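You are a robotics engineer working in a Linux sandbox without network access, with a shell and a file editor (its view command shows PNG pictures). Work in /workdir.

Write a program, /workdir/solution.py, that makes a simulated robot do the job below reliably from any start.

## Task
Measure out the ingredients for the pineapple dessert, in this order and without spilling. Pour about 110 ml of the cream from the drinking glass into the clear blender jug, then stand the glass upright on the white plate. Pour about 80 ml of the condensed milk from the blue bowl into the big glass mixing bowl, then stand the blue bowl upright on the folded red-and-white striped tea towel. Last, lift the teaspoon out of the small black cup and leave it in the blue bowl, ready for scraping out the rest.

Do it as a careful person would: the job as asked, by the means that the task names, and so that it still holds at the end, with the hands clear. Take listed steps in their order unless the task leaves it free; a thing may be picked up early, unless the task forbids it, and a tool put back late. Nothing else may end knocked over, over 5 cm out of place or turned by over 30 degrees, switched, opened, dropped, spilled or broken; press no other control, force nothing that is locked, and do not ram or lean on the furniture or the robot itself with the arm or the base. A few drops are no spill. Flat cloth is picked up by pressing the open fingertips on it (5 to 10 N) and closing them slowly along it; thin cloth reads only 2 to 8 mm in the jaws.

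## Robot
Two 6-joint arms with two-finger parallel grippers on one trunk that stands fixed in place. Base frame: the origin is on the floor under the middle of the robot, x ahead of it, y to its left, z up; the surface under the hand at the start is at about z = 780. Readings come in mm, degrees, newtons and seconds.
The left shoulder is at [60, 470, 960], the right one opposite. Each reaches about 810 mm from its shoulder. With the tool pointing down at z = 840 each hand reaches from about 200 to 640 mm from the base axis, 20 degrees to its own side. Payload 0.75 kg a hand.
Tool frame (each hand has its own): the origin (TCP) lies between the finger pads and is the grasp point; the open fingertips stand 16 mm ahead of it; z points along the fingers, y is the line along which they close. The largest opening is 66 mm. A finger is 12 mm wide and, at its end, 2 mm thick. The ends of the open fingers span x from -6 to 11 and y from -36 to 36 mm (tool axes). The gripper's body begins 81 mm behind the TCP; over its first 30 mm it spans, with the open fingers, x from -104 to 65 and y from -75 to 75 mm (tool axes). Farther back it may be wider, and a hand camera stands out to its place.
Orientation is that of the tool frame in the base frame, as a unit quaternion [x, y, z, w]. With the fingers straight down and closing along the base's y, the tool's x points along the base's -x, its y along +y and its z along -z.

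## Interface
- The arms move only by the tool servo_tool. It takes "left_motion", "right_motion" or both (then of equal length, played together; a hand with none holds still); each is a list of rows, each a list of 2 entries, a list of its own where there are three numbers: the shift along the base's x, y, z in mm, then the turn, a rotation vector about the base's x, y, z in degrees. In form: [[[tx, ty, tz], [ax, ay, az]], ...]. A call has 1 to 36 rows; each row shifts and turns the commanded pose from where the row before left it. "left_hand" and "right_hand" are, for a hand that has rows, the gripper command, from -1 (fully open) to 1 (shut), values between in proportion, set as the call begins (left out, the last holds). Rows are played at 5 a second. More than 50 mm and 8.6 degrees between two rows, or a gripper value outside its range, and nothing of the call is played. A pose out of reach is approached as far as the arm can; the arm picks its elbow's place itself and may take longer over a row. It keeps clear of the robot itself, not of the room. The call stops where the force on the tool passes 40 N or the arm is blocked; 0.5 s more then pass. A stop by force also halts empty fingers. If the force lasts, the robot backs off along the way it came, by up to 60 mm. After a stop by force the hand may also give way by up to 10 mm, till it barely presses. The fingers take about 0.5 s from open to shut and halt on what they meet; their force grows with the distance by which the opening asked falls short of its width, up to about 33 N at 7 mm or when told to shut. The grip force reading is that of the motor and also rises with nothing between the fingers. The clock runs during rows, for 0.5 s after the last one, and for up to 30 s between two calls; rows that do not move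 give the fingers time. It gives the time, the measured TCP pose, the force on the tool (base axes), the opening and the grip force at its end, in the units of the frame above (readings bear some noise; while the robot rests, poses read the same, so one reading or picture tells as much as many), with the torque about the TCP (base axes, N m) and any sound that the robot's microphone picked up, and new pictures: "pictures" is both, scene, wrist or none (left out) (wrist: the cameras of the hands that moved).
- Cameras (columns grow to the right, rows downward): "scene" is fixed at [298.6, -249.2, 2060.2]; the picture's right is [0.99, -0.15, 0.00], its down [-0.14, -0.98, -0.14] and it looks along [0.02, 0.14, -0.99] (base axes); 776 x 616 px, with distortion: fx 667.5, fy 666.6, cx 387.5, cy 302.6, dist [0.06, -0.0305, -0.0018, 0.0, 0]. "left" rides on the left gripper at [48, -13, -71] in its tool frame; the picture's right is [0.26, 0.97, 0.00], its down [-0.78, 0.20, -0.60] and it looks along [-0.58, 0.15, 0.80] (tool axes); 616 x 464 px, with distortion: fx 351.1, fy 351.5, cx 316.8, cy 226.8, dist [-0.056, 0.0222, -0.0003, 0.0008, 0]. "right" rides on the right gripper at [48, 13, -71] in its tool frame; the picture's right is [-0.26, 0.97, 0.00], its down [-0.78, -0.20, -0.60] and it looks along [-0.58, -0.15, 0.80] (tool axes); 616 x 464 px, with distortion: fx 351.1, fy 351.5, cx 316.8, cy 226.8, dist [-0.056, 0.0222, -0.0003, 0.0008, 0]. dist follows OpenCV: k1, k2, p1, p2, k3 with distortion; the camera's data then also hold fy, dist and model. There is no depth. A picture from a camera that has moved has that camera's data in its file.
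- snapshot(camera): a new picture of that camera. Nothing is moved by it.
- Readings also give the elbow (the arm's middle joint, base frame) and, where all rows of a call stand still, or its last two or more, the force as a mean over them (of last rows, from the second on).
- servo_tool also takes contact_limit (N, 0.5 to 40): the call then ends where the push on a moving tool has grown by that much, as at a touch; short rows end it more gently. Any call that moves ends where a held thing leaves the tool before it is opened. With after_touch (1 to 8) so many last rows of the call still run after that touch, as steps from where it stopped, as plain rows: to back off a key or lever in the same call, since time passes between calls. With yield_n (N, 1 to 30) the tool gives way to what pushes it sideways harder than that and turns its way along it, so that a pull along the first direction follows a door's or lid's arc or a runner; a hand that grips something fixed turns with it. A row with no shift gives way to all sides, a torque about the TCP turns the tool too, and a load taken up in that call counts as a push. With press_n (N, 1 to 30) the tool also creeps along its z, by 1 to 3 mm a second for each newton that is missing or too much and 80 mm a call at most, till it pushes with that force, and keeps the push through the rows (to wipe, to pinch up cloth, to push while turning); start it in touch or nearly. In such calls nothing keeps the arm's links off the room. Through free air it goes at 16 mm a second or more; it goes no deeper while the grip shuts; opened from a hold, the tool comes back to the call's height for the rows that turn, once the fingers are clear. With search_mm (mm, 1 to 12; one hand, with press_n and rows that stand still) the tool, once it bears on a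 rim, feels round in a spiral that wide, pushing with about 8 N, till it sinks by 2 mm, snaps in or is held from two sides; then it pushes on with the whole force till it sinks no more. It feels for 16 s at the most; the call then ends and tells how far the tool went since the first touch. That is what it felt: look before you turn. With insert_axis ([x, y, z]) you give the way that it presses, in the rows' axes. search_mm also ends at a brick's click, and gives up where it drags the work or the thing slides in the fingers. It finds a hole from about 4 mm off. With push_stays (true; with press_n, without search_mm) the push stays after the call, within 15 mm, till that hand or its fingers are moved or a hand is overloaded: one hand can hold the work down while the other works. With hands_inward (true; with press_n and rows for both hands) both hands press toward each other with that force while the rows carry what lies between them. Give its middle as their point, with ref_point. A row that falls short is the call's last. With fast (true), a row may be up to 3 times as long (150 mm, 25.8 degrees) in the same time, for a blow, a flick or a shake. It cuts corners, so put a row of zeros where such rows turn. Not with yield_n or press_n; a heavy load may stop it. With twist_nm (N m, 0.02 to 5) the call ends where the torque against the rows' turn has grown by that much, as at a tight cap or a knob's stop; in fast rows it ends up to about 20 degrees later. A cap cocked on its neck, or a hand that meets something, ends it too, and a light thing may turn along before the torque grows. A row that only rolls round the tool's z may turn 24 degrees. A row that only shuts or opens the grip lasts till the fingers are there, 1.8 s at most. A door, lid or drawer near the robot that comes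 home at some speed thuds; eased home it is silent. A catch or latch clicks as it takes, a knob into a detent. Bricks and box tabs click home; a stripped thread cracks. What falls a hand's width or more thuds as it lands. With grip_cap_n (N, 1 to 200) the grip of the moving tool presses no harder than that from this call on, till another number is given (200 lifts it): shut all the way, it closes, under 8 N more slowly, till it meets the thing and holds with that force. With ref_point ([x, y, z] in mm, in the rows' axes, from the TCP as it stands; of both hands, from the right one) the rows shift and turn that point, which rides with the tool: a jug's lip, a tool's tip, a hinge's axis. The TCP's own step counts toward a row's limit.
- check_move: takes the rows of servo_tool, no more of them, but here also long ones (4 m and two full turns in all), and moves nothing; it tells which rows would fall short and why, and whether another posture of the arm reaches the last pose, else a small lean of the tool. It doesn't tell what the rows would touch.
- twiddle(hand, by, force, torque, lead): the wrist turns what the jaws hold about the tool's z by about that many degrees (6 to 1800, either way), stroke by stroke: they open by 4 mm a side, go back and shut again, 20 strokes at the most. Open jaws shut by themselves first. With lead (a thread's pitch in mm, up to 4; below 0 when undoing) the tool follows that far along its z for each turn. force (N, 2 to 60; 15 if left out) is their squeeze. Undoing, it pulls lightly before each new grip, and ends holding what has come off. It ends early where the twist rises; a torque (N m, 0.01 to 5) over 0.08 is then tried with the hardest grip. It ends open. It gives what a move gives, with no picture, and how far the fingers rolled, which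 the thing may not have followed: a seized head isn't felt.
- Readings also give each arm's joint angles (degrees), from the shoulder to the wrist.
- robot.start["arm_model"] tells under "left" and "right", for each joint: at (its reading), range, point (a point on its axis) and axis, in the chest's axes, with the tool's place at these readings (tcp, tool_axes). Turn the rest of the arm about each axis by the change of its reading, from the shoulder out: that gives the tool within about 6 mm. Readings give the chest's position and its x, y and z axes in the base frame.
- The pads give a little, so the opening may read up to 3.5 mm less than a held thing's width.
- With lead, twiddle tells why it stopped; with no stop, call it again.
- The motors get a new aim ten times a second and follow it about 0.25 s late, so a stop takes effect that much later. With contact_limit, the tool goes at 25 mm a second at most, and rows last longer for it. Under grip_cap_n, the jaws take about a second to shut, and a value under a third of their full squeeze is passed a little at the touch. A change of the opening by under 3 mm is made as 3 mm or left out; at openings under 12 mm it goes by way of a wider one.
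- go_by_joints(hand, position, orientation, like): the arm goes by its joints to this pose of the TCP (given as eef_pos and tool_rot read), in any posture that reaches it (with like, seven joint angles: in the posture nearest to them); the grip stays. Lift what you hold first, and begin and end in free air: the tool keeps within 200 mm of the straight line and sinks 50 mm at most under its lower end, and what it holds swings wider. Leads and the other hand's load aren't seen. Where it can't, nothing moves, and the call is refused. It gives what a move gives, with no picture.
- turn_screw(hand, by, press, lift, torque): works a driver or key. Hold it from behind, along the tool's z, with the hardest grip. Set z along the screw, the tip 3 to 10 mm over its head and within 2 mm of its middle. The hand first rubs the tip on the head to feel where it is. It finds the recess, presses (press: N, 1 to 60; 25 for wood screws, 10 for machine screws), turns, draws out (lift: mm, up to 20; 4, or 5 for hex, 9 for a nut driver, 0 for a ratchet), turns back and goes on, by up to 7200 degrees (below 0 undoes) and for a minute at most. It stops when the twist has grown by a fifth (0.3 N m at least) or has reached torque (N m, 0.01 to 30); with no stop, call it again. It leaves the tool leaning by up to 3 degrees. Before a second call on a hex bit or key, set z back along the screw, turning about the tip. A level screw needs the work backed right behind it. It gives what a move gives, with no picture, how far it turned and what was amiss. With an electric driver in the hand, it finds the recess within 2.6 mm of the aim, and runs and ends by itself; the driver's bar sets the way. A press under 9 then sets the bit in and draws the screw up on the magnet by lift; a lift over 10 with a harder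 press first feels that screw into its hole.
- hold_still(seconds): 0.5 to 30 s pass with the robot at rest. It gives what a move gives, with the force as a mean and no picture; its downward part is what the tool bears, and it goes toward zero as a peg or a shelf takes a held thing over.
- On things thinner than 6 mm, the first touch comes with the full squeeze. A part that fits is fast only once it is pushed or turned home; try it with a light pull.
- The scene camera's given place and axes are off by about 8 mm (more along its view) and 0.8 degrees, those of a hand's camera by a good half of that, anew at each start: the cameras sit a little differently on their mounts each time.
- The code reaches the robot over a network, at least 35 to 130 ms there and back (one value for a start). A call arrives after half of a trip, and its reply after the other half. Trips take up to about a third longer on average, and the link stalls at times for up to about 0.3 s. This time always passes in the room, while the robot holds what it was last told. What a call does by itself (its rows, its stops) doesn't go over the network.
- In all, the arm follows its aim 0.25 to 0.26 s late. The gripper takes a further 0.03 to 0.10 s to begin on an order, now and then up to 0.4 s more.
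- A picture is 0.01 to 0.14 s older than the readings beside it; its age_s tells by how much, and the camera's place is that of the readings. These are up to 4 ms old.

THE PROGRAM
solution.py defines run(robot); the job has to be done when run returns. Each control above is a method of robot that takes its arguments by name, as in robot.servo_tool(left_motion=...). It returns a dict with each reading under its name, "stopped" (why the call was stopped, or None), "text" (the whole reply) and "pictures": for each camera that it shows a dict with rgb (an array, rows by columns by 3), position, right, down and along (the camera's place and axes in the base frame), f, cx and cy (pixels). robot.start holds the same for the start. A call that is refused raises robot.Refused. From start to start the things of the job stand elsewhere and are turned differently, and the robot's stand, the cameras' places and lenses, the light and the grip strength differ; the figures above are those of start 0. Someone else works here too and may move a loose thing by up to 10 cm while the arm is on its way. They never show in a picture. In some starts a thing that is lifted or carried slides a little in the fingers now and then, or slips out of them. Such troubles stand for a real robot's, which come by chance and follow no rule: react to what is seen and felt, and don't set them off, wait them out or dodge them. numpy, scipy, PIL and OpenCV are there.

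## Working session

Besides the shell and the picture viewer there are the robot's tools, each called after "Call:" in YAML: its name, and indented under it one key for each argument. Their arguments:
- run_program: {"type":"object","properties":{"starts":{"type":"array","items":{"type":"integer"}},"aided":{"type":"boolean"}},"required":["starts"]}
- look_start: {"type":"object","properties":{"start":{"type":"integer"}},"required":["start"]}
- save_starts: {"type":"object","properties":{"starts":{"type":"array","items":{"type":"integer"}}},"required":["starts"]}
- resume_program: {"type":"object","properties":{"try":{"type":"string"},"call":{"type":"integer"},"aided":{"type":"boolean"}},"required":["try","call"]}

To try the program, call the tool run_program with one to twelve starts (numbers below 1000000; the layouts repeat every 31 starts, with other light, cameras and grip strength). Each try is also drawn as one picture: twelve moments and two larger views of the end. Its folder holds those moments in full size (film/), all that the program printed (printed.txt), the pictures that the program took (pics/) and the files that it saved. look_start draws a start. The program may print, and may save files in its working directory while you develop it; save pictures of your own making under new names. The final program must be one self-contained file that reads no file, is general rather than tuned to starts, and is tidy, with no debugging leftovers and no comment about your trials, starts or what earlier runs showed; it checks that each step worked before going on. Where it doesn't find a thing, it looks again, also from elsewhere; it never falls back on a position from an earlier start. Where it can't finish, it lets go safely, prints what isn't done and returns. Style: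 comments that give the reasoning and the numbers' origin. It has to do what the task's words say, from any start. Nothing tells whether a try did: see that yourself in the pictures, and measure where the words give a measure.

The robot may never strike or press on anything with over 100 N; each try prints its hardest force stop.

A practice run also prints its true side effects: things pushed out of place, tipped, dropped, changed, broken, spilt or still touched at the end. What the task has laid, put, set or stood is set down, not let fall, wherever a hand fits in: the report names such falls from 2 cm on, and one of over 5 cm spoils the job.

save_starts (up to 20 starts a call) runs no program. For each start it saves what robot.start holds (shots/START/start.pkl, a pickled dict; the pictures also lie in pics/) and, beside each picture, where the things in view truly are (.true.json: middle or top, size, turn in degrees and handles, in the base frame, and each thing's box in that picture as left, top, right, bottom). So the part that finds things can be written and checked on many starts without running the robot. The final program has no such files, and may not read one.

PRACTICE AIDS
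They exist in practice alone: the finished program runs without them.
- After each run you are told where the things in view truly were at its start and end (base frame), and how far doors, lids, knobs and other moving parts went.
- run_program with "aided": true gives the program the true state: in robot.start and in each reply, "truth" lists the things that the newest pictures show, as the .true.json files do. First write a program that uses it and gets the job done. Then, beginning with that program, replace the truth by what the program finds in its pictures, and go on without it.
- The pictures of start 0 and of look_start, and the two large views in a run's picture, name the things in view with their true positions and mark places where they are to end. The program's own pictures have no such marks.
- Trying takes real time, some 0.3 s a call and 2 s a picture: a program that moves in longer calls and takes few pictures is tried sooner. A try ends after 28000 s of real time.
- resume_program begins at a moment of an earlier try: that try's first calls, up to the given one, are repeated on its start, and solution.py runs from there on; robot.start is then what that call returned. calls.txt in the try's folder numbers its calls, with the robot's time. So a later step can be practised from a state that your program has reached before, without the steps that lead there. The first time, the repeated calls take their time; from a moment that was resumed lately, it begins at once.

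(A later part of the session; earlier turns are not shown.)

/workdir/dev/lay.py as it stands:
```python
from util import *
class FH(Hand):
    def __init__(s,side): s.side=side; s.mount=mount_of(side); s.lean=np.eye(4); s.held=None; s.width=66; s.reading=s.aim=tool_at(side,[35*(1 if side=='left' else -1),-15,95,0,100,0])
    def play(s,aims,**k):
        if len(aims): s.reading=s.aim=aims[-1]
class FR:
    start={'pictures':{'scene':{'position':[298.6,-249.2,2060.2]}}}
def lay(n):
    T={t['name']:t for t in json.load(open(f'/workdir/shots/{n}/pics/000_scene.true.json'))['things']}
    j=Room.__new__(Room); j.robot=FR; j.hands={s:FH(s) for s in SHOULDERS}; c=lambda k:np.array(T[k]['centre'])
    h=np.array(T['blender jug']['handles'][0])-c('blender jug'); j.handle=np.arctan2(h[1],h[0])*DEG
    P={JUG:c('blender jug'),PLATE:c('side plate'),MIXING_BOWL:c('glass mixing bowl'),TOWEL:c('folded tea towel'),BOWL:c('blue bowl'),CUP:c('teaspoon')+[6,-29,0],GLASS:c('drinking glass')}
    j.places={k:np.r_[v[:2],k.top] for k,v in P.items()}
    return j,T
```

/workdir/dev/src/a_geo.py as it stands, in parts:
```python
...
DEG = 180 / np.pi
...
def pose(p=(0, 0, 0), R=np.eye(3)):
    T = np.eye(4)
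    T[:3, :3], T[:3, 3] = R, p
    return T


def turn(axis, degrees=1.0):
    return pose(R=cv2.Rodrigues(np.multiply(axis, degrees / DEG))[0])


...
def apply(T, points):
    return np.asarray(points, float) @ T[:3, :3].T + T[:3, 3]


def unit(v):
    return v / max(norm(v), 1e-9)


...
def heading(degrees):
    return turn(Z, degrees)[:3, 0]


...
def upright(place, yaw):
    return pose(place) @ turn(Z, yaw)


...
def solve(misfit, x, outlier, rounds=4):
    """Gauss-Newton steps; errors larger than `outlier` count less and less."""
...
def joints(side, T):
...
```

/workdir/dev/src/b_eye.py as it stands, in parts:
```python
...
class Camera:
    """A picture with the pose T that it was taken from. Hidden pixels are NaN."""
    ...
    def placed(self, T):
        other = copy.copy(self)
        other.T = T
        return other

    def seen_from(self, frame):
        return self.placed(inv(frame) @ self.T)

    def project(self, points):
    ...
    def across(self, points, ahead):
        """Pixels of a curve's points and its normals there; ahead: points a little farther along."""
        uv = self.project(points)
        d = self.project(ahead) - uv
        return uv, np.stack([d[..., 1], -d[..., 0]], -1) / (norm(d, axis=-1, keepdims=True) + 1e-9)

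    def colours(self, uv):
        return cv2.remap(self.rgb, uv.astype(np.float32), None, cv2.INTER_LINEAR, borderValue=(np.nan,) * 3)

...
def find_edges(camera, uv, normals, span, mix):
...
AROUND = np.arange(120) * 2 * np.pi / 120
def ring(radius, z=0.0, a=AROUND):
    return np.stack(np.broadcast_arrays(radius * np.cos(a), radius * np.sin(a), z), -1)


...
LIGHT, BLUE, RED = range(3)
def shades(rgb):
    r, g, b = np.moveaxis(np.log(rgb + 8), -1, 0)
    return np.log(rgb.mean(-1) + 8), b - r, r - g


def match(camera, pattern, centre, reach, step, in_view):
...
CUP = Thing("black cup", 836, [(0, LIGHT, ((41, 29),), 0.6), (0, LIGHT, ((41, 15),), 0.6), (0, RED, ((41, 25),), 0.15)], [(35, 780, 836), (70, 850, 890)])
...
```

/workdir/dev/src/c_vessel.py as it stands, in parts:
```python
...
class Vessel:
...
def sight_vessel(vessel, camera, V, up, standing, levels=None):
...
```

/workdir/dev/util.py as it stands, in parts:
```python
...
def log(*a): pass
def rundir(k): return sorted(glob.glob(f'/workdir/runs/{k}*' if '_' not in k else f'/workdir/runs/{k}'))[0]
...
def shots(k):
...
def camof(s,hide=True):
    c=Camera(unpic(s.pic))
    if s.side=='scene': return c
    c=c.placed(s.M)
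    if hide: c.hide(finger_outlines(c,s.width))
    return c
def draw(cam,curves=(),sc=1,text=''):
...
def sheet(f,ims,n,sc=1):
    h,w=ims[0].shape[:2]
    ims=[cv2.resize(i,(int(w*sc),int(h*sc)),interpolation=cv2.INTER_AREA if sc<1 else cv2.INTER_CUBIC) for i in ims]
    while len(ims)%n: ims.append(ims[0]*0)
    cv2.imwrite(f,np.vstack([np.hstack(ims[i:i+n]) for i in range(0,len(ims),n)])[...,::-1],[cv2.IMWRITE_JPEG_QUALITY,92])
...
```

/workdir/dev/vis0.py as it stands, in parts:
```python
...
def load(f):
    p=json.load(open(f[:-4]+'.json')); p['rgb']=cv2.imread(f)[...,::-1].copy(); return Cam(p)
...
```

View /workdir/dev/s.jpg

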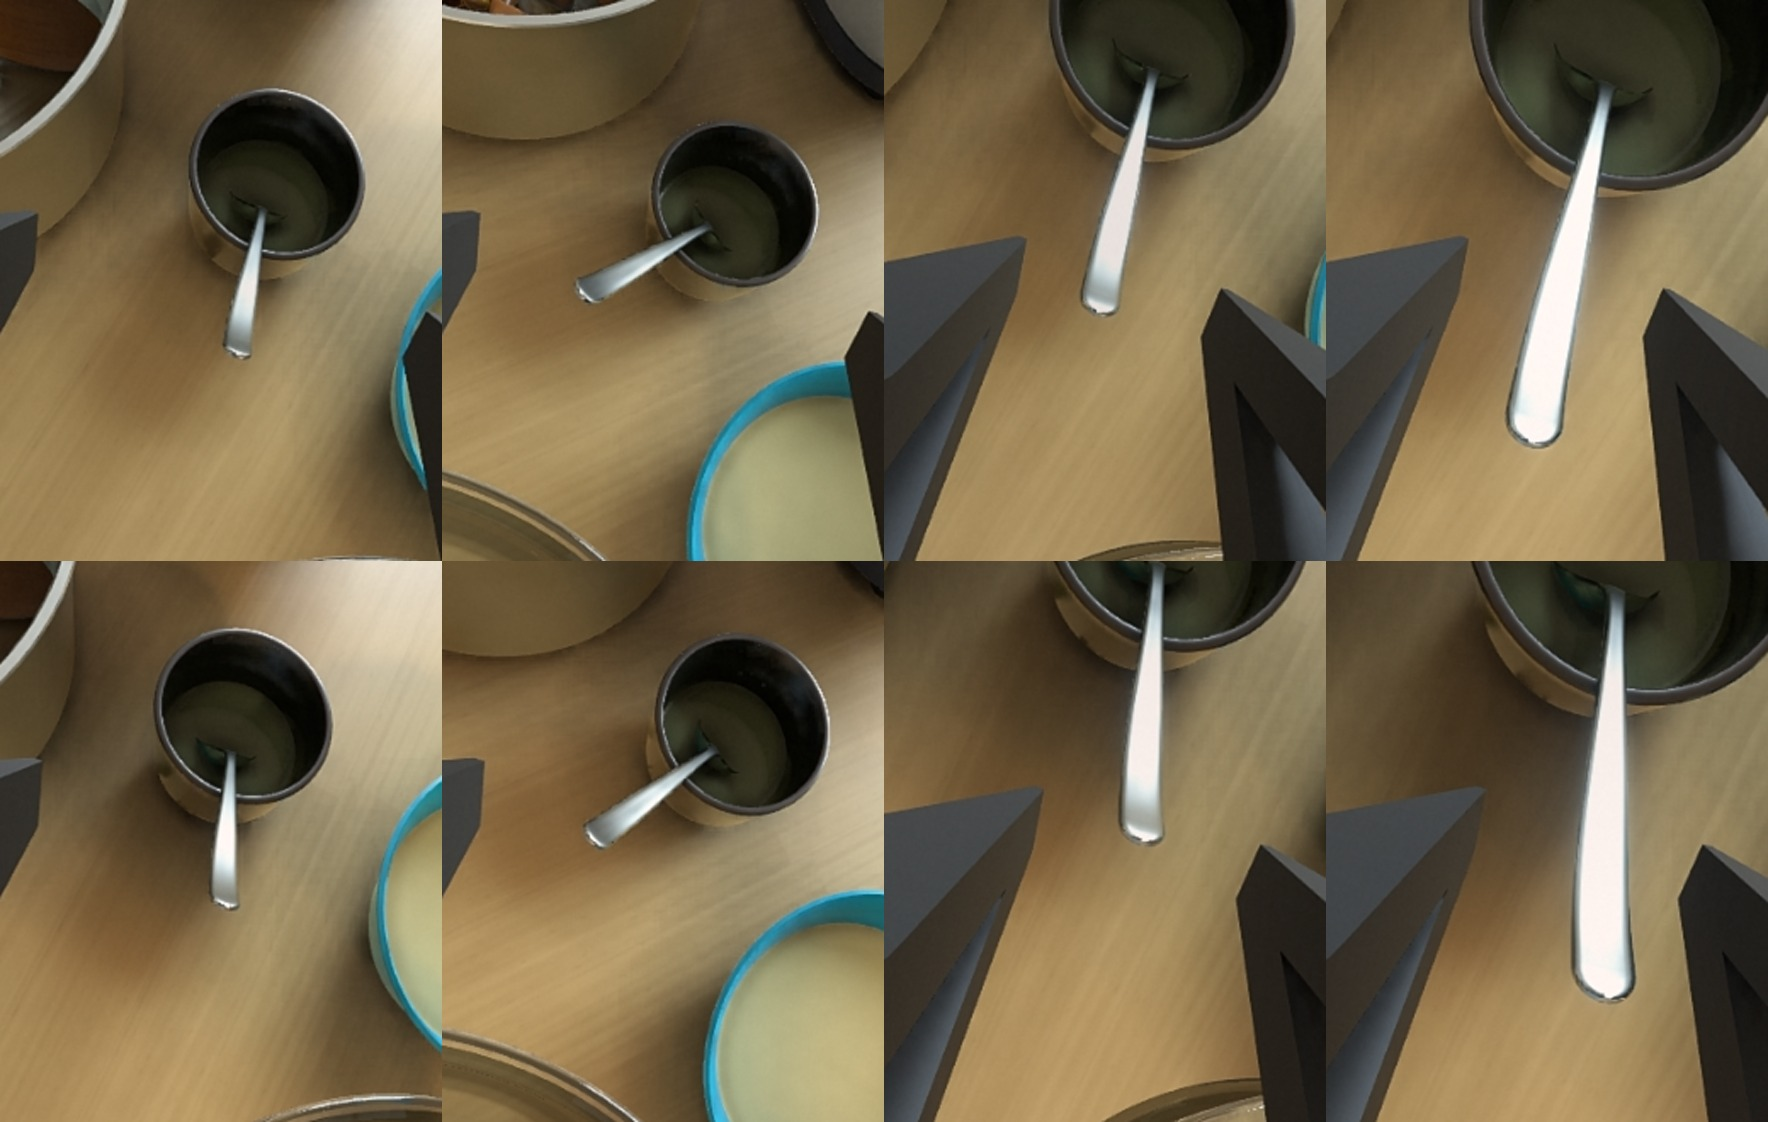

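```bash
cd /workdir/dev; python3 - <<'EOF'
from util import *
for k in ('016_start1','016_start3','016_start8'):
    LOG,_=pickle.load(open(rundir(k)+'/log.pkl','rb'))
    rows=[]
    for i,e in enumerate(LOG):
        r=e['reply']
        if 'left_ft_force' in r and 5<i<52: rows.append((r['left_joint angles'][3],norm(r['left_ft_force'])))
    rows.sort(); print(k,' '.join('%.0f:%.0f'%r for r in rows))
EOF
python3 - <<'EOF'
import sys; sys.path.insert(0,'/workdir/dev')
from lay import *
def spoon_frame(p,yaw,slope): return pose(p)@turn(Z,yaw)@turn(Y,-slope)@pose(R=np.column_stack([Z,Y,-X]))
for n in (0,16):
    room,T=lay(n); E=np.array(T['teaspoon']['centre'])+70*(heading(105)+Z)/2**.5
    for pitch,roll in ((22,0),(15,0),(20,10),(20,20),(15,20),(20,30),(25,30),(25,40),(30,50)):
        P=spoon_frame(E,105,45)@pose(15*Z)@turn(Z,roll)@turn(Y,-pitch); print(n,pitch,roll,[joints('left',p)[[2,4]] for p in [P,P@pose(-80*Z),pose(30*heading(105)+80*Z)@P]])
EOF
```

```text
016_start1 38:32 55:30 55:22 56:24 56:23 56:18 56:26 57:13 57:20 57:8 63:21 69:6 73:20 74:20 90:20 91:20
016_start3 15:13 42:10 42:9 42:8 43:27 43:36 43:22 43:10 43:32 44:35 44:36 44:31 45:36 45:7 45:8 45:11 45:24 45:19 59:22 64:8 64:4 66:22 67:24 84:23 84:22 94:19 94:19 95:4 96:14 104:7 104:16
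016_start8 15:13 16:10 16:15 16:16 41:14 42:20 43:16 43:33 43:9 43:34 44:18 44:22 44:24 44:10 44:33 45:36 45:22 45:37 46:22 46:25 46:10 46:29 46:14 47:27 47:35 56:25 60:6 61:8 62:12 62:14 64:24 66:25 80:22 81:23
0 22 0 [array([42.1, 68.4]), array([44.8, 75. ]), array([43. , 76.4])]
0 15 0 [array([52.3, 59.2]), array([57.8, 64.7]), array([53.2, 67.3])]
0 20 10 [array([50.8, 59.9]), array([55.9, 65.5]), array([51.6, 68.2])]
0 20 20 [array([56. , 54.1]), array([62.5, 59.1]), array([56.8, 62.4])]
0 15 20 [array([59.6, 50.7]), array([67. , 55.5]), array([60.4, 59.1])]
0 20 30 [array([61., 48.]), array([68.8, 52.5]), array([61.9, 56.5])]
0 25 30 [array([58.3, 50.9]), array([65.4, 55.5]), array([59.2, 59.2])]
0 25 40 [array([64.3, 43.3]), array([72.9, 47.3]), array([65.3, 51.8])]
0 30 50 [array([68.9, 37. ]), array([78.8, 40.3]), array([70.3, 45.1])]
16 22 0 [array([12. , 84.5]), array([18.3, 89.1]), array([12. , 92.6])]
16 15 0 [array([35.9, 69.2]), array([42.2, 74.1]), array([35.7, 77.5])]
16 20 10 [array([35.4, 69. ]), array([41.6, 73.8]), array([35. , 77.5])]
16 20 20 [array([43.6, 61.7]), array([51.1, 66. ]), array([43.4, 70.2])]
16 15 20 [array([47.3, 58.8]), array([55.4, 63. ]), array([47.2, 67.2])]
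16 20 30 [array([50.5, 54.7]), array([59.2, 58.5]), array([50.5, 63.3])]
16 25 30 [array([48.2, 56.7]), array([56.5, 60.5]), array([48.2, 65.1])]
16 25 40 [array([55.7, 48.3]), array([65.5, 51.5]), array([56. , 56.8])]
16 30 50 [array([62.2, 39.9]), array([73.3, 42.4]), array([62.9, 48.3])]
```

```bash
cd /workdir/dev; cat > t20.py <<'EOF'
from util import *
from scipy.optimize import least_squares
def spoon_frame(p,yaw,slope): return pose(p)@turn(Z,yaw)@turn(Y,-slope)@pose(R=np.column_stack([Z,Y,-X]))
ST=np.array([4,10,20,35,50,65,80.])
def outline(w,arch=0):
    z=np.linspace(4,80,20); hw=np.interp(z,ST,w); a=np.linspace(-1,1,9)[1:-1]*np.pi/2
    P=np.vstack([np.c_[0*z,-hw,z][::-1],np.c_[0*a,w[0]*np.sin(a),4-4*np.cos(a)],np.c_[0*z,hw,z]])
    P[:,0]+=arch*(1-((P[:,2]-40)/40)**2); return P
W0=np.array([4.6,4.8,4.7,4.2,3.5,2.8,2.2])
ims=[]
for k,cy in (('016_start1',95),('016_start3',45),('016_start8',45)):
    S=[s for s in shots(k) if s.side=='left' and s.i>1][:9]; C=[camof(s) for s in S]
    S0=spoon_frame([579.2,cy+76.8,883.5],105,45); cup0=np.array([598,cy,836.])
    # coarse per-picture image offset via ridge search
    offs=[]
    for s,c in zip(S,C):
        eye=c.placed(s.T@s.M); sh=np.mgrid[-30:31:1,-30:31:1,:1].reshape(3,-1).T[:,None]
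        P=outline(W0); on=apply(S0,P*[1,.3,1]+[0,0,2]); off=apply(S0,(P-[0,0,4])*[1,1,1]+unit(np.array([0,1,0]))*np.sign(P[:,1:2])*3+[0,0,4]-(P[:,2:3]<4)*[0,0,3])
        b=lambda Q:shades(eye.colours(eye.project(Q+sh)))[BLUE]
        sc=np.nan_to_num(np.clip(b(on)-b(off),-.4,.4)).mean(1); offs.append(sh[sc.argmax(),0])
    def unpack(x):
        return x[:3],S0@pose(x[3:6])@turn([x[6],x[7],0]),W0+x[8:15],x[15],cup0+x[16:19],34+x[19],x[20:].reshape(-1,3)
    x=np.r_[np.zeros(20),-np.ravel(offs)]
    def eyes(x):
        lean,Sp,w,arch,cup,r,d=unpack(x); return [c.placed(pose(dd)@s.T@turn(lean)@s.M) for s,c,dd in zip(S,C,d)]
    def curves(x):
        lean,Sp,w,arch,cup,r,d=unpack(x); P=apply(Sp,outline(w,arch)); return [(P,P+np.gradient(P,axis=0)*.01),(cup+ring(r),cup+ring(r,a=AROUND+.01))]
    for it,span in enumerate((8,5,5,4,3,2)):
        E=[]
        for eye in eyes(x):
            e=[]
            for j,(P,A) in enumerate(curves(x)):
                uv,nn=eye.across(P,A); nn=nn*np.sign(((uv-uv.mean(0))*nn).sum())
                f,st=find_edges(eye,uv,nn,span if j==0 else span*2.5,(-1,0,1) if j==0 else (-.5,-.3,.3)); e.append((f,nn*(st>3)[:,None]*(1 if j==0 else .5*(it>0))))
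            E.append(e)
        def res(x):
            cv=curves(x); d=unpack(x)[-1]
            return np.concatenate([((eye.project(P)-f)*w).sum(1)/.4 for eye,e in zip(eyes(x),E) for (P,_),(f,w) in zip(cv,e)]+[x[:3]/4,x[3:8]/10,x[8:16]/2,x[16:19]/[.5,.5,.5],[x[19]/3],(d-d.mean(0)).ravel()/1.2,d.mean(0)/20])
        x=least_squares(res,x,loss='soft_l1',f_scale=2,max_nfev=8).x
    lean,Sp,w,arch,cup,r,d=unpack(x)
    np.set_printoptions(precision=2)
    print(k,'lean',lean,'end-cup',Sp[:3,3]-cup,'slope %.1f head %.1f'%(np.arcsin(-Sp[2,2])*DEG,np.arctan2(-Sp[1,2],-Sp[0,2])*DEG),'w',w,'arch %.1f r %.1f'%(arch,r),'d',d.mean(0),d.std(0))
    for i in (1,2,8):
        eye=eyes(x)[i]; ims.append(draw(eye,[c[0] for c in curves(x)],2)[0:660,360:880])
sheet('s.jpg',ims,5,.7)
EOF
time python3 t20.py
```

```text
016_start1 lean [2.05 0.48 2.83] end-cup [-12.61  72.23  42.71] slope 39.3 head 101.3 w [4.12 4.07 4.05 3.71 2.97 1.68 1.47] arch -1.4 r 31.3 d [  6.17 -11.53  -1.92] [2.57 2.64 3.64]
016_start3 lean [ 0.52 -0.57 -2.75] end-cup [-21.85  79.8   42.06] slope 35.9 head 106.2 w [4.35 4.46 4.39 4.15 3.66 2.52 1.6 ] arch -2.8 r 34.1 d [-3.82  1.2  -3.49] [1.59 1.25 1.47]
016_start8 lean [-6.11  0.16  2.58] end-cup [-9.84 77.22 45.94] slope 40.0 head 98.9 w [4.19 4.31 4.09 4.03 3.61 2.02 1.35] arch -4.1 r 31.9 d [15.63  0.77  4.29] [3.59 4.54 6.65]
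real	0m8.418s
user	0m13.677s
sys	0m0.495s
```

View /workdir/dev/s.jpg

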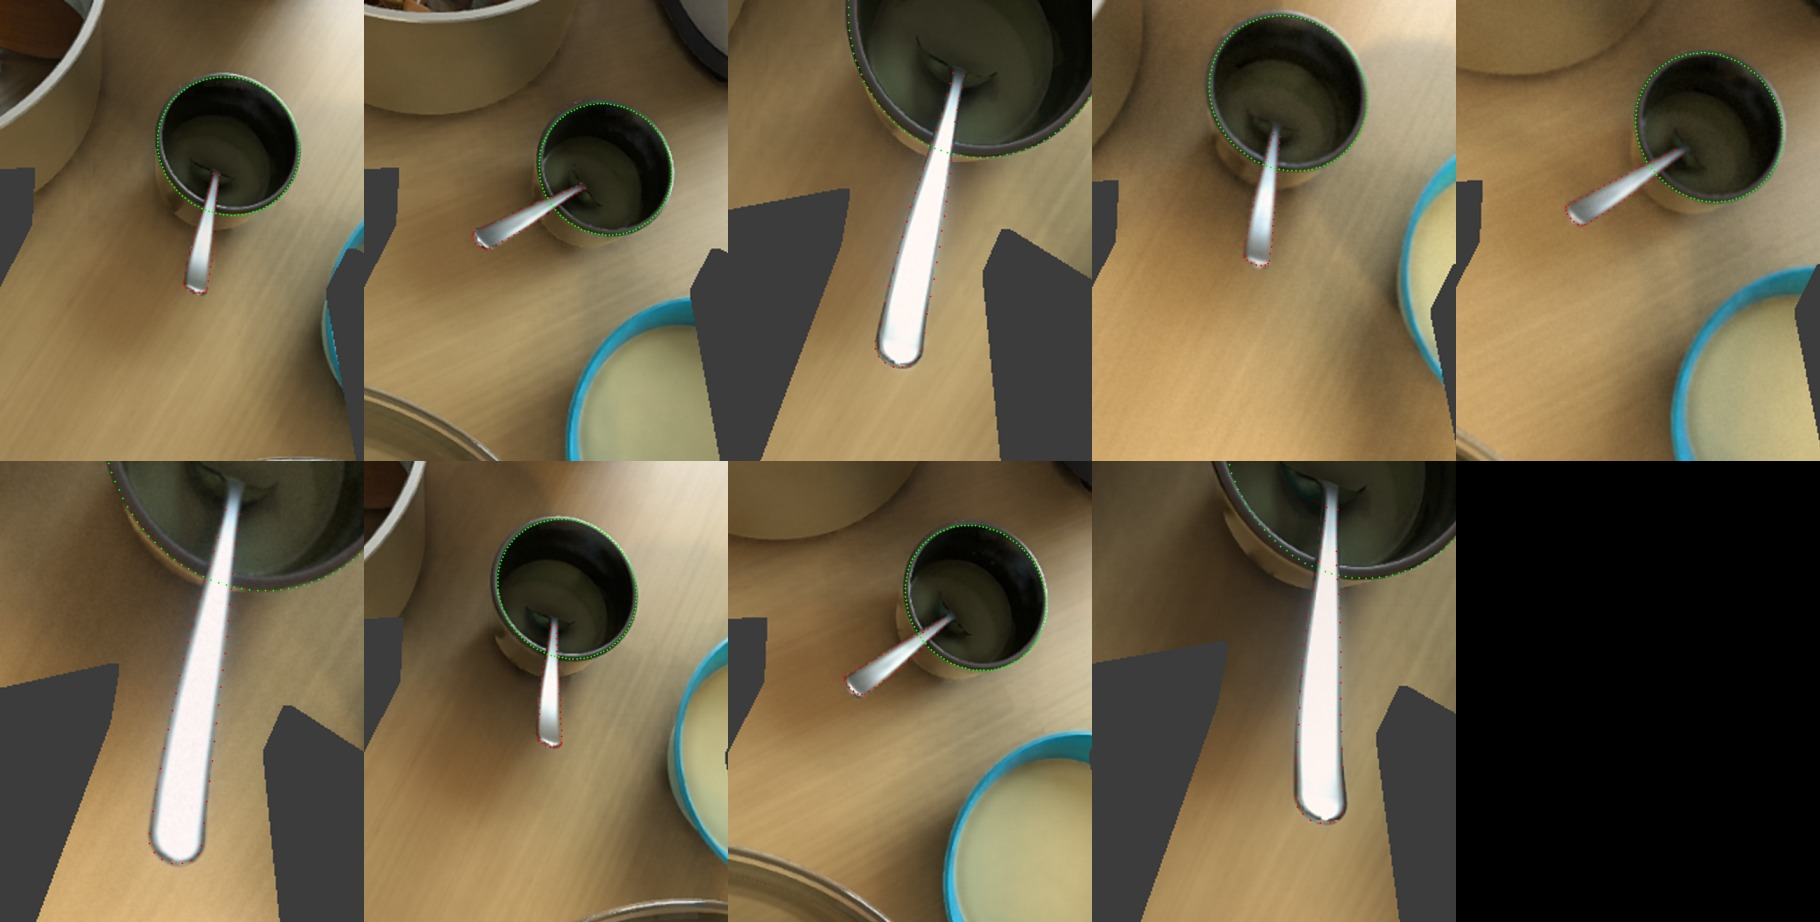

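```bash
cd /workdir/dev; cat > src/c_zspoon.py <<'EOF'


# The spoon's frame: the origin at the end of the handle, z along it toward the head, x out of its upper face.
def spoon_pose(end, bearing, slope):
    """bearing: the heading from the head to the handle's end; slope: how steeply the handle rises."""
    return upright(end, bearing) @ turn(Y, -slope) @ pose(R=np.column_stack([Z, Y, -X]))


def spoon_leaning(middle, bearing, out, up, slope):
    """A spoon that leans on a rim with this middle; its end is `out` from the axis and `up` over the rim."""
    return spoon_pose(middle + out * heading(bearing) + up * Z, bearing, slope)


def handle_outline(margin=0.0):
    """Up one edge of the handle, round its end and down the other."""
    z = np.arange(4.0, 61, 3)
    half = np.interp(z, (4, 20, 35, 50, 65), (4.3, 4.3, 4.1, 3.6, 2.4)) + margin
    a = np.linspace(-1.2, 1.2, 9)
    end = np.column_stack([0 * a, half[0] * np.sin(a), 4 - (4 + margin) * np.cos(a)])
    return np.vstack([np.column_stack([0 * z, -half, z])[::-1], end, np.column_stack([0 * z, half, z])])


def find_spoon(camera, poses, reach, step):
    """The best of these poses, shifted level by up to reach: steel is bluer than the wood round it."""
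    n = int(reach / step)
    shifts = step * np.mgrid[-n : n + 1, -n : n + 1, :1].reshape(3, -1).T[:, None]
    outer = handle_outline(3.5)[::2]
    inner = np.column_stack([0 * outer[:, :2], np.maximum(outer[:, 2], 4)])
    best = (-1, poses[0])
    for S in poses:
        on, off = (shades(camera.colours(camera.project(apply(S, points) + shifts)))[BLUE] for points in (inner, outer))
        votes = np.nan_to_num(np.clip((on - off) / 0.3, -1, 1))
        score = np.minimum(votes, votes[:, ::-1]).mean(1)  # both sides have to agree
        best = max(best, (score.max(), pose(shifts[score.argmax(), 0]) @ S), key=lambda b: b[0])
    return best


def fit_spoon(camera, S):
    """Fit the handle's outline to its edges; its width in the picture gives its distance."""
    points = handle_outline()
    ahead = points + np.gradient(points, axis=0) / 100

    def eye(x):
        return camera.seen_from(S @ pose(x[:3]) @ turn(X, x[3]))

    x = np.zeros(4)
    for span in (6, 3, 2):
        uv, normals = eye(x).across(points, ahead)
        normals *= np.sign(((uv - uv.mean(0)) * normals).sum())
        found, strength = find_edges(camera, uv, normals, span, (-1, 0, 1))
        weights = normals * (strength > 3)[:, None]
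        x = solve(lambda x: np.r_[((eye(x).project(points) - found) * weights).sum(1), x / 5], x, np.r_[[span / 2] * len(points), [np.inf] * 4])
    return S @ pose(x[:3]) @ turn(X, x[3]), (strength > 3).mean()
EOF
cat > t21.py <<'EOF'
from lay import *
# scene: all starts
t=time.time(); out=[]
for n in range(40):
    st=pickle.load(open(f'/workdir/shots/{n}/start.pkl','rb')); c=Camera(st['pictures']['scene']); room,T=lay(n)
    cup,sc=match(c,CUP.pattern,room.places[CUP],60,2,.8)
    s,S=find_spoon(c,[spoon_leaning(cup,b,83,42,38) for b in range(0,360,4)],10,2)
    s2,_=find_spoon(c,[spoon_leaning(cup,b,83,42,38) for b in range(140,430,4)],10,2)
    out.append('%d:%.2f/%.2f/%.0f/%s'%(n,s,s2,np.arctan2(-S[1,2],-S[0,2])*DEG,(S[:2,3]-cup[:2]).round()))
print(' '.join(out),time.time()-t)
ims=[]
for k,cy in (('016_start1',95),('016_start3',45),('016_start8',45)):
    print(k)
    for s in [s for s in shots(k) if s.side=='left' and s.i>1][:9]:
        c=camof(s).seen_from(inv(s.T)); cup=np.array([598,cy,836.]); res=[]
        for dz in (-10,0,10):
            sc,S=find_spoon(c,[spoon_leaning(cup+dz*Z,b,83,42,38) for b in range(90,121,5)],36,1.5)
            S1,sh=fit_spoon(c,S); S2,sh=fit_spoon(c,S1); res.append((S1[2,3],S2[2,3]))
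        rim=Vessel(CUP,'left',0,0,0,0,34.1,0,(0,50),(31,28),(-1,0,1),True,[(0,LIGHT,((38,31),),0.4)],None,0,0,1,0,0,0,0,0,0)
        try: v=sight_vessel(rim,c,pose(cup),Z,True); vz=(v.V[2,3]+42,v.rim_share)
        except Exception as e: vz=(0,0)
        print(s.i,'range %.0f sc %.2f sh %.2f'%(norm(S2[:3,3]-c.T[:3,3]),sc,sh),S2[:3,3],np.array(res).T.ravel(),'rim says %.1f %.2f'%vz)
EOF
python3 t21.py
```

```text
0:1.00/0.17/100/[-18.  84.] 1:1.00/0.12/104/[-22.  81.] 2:1.00/0.14/104/[-20.  77.] 3:1.00/0.19/100/[-18.  80.] 4:1.00/0.17/100/[-16.  78.] 5:1.00/0.16/104/[-20.  81.] 6:1.00/0.13/104/[-20.  77.] 7:0.99/0.25/108/[-24.  81.] 8:1.00/0.23/100/[-18.  84.] 9:1.00/0.17/100/[-18.  82.] 10:1.00/0.19/104/[-20.  77.] 11:1.00/0.21/104/[-22.  83.] 12:1.00/0.22/104/[-20.  81.] 13:1.00/0.21/100/[-16.  82.] 14:1.00/0.20/104/[-20.  79.] 15:1.00/0.19/100/[-16.  80.] 16:1.00/0.27/108/[-22.  81.] 17:1.00/0.20/104/[-20.  81.] 18:1.00/0.20/104/[-20.  83.] 19:1.00/0.20/104/[-20.  83.] 20:1.00/0.20/104/[-22.  83.] 21:1.00/0.17/104/[-20.  83.] 22:1.00/0.13/104/[-20.  81.] 23:1.00/0.19/104/[-20.  79.] 24:1.00/0.19/100/[-18.  82.] 25:1.00/0.18/104/[-20.  79.] 26:0.99/0.27/108/[-22.  77.] 27:1.00/0.19/104/[-20.  81.] 28:1.00/0.21/108/[-24.  81.] 29:1.00/0.19/100/[-16.  82.] 30:1.00/0.20/104/[-20.  81.] 31:1.00/0.18/100/[-18.  82.] 32:1.00/0.15/100/[-16.  80.] 33:1.00/0.21/100/[-18.  82.] 34:0.95/0.23/104/[-20.  81.] 35:1.00/0.15/100/[-18.  82.] 36:1.00/0.13/100/[-18.  82.] 37:0.99/0.17/104/[-20.  81.] 38:1.00/0.19/100/[-18.  82.] 39:1.00/0.13/104/[-20.  83.] 3.387434244155884
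016_start1
8 range 236 sc 0.99 sh 1.00 [569.3 180.  867.1] [860.6 868.2 876.6 855.7 861.  867.1] rim says 866.4 0.97
10 range 182 sc 1.00 sh 1.00 [570.5 173.5 861.5] [860.5 864.9 870.6 857.  858.9 861.5] rim says 868.4 0.97
13 range 190 sc 1.00 sh 0.98 [576.3 175.8 859.1] [858.4 863.9 870.5 853.2 856.2 859.1] rim says 864.8 0.96
16 range 185 sc 0.99 sh 0.98 [574.1 178.8 870.4] [866.2 872.2 875.9 865.5 869.5 870.4] rim says 867.8 0.93
18 range 170 sc 0.93 sh 0.94 [579.6 181.4 882.2] [876.7 879.8 884.1 879.7 880.7 882.2] rim says 871.3 0.97
21 range 167 sc 0.98 sh 0.96 [574.7 180.9 868.3] [866.5 869.8 873.3 866.1 867.2 868.3] rim says 870.0 0.53
26 range 136 sc 0.98 sh 0.96 [576.5 179.3 869.6] [869.4 870.6 872.7 869.6 869.3 869.6] rim says 871.1 0.52
28 range 116 sc 0.96 sh 0.83 [578.  175.4 870.1] [870.8 868.6 885.9 871.2 866.9 870.1] rim says 871.4 0.52
30 range 91 sc 0.96 sh 0.87 [578.8 175.7 876.2] [871.3 879.3 889.5 872.3 881.8 876.2] rim says 871.9 0.52
016_start3
8 range 228 sc 1.00 sh 1.00 [583.8 120.9 874.6] [868.  873.7 879.6 868.1 871.3 874.6] rim says 885.4 0.98
11 range 165 sc 1.00 sh 1.00 [582.1 123.8 874.1] [871.2 874.3 877.  872.2 873.2 874.1] rim says 883.9 0.95
14 range 171 sc 1.00 sh 1.00 [580.  123.3 880.5] [875.4 878.9 882.3 878.2 879.3 880.5] rim says 886.4 0.97
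17 range 169 sc 1.00 sh 1.00 [579.2 123.2 887.7] [880.6 884.3 887.8 885.3 886.7 887.7] rim says 885.5 0.72
19 range 154 sc 0.99 sh 0.94 [584.8 118.5 896.2] [883.7 890.6 894.3 892.2 894.9 896.2] rim says 886.4 0.57
24 range 142 sc 1.00 sh 1.00 [580.  122.5 883.8] [880.1 882.4 884.4 882.9 883.4 883.8] rim says 881.7 0.32
27 range 115 sc 1.00 sh 1.00 [579.9 123.3 882.9] [880.8 879.4 883.5 882.4 882.4 882.9] rim says 881.0 0.33
30 range 96 sc 1.00 sh 1.00 [579.7 123.5 883.4] [881.9 883.  883.8 882.7 883.3 883.4] rim says 884.6 0.38
32 range 75 sc 1.00 sh 0.72 [578.4 128.4 885.9] [879.7 879.6 886.  880.4 880.7 885.9] rim says 883.7 0.34
016_start8
8 range 231 sc 0.99 sh 0.96 [578.4 129.6 870. ] [860.8 869.2 879.  855.1 861.8 870. ] rim says 862.9 0.97
13 range 175 sc 1.00 sh 0.94 [573.7 123.4 863.1] [858.6 865.9 874.7 853.2 857.7 863.1] rim says 864.0 0.96
16 range 181 sc 1.00 sh 1.00 [577.9 116.2 869.8] [866.  870.1 875.6 865.2 866.9 869.8] rim says 879.6 0.98
19 range 180 sc 1.00 sh 0.98 [576.8 124.  877. ] [869.7 874.7 880.5 870.7 873.6 877. ] rim says 872.9 0.94
24 range 162 sc 0.85 sh 0.85 [583.4 119.9 889. ] [879.3 883.1 887.6 885.  886.5 889. ] rim says 873.0 0.73
29 range 158 sc 1.00 sh 0.89 [578.6 123.4 865.2] [863.8 867.8 872.7 862.4 863.9 865.2] rim says 870.9 0.36
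34 range 121 sc 1.00 sh 0.81 [576.3 121.5 866.7] [864.9 868.6 872.  864.3 865.8 866.7] rim says 868.6 0.34
39 range 98 sc 1.00 sh 0.77 [574.6 120.4 867.2] [866.6 868.7 870.1 866.8 867.6 867.2] rim says 868.9 0.33
44 range 85 sc 0.98 sh 0.81 [573.7 119.7 869.4] [867.8 868.9 872.7 869.1 868.4 869.4] rim says 872.3 0.39
```

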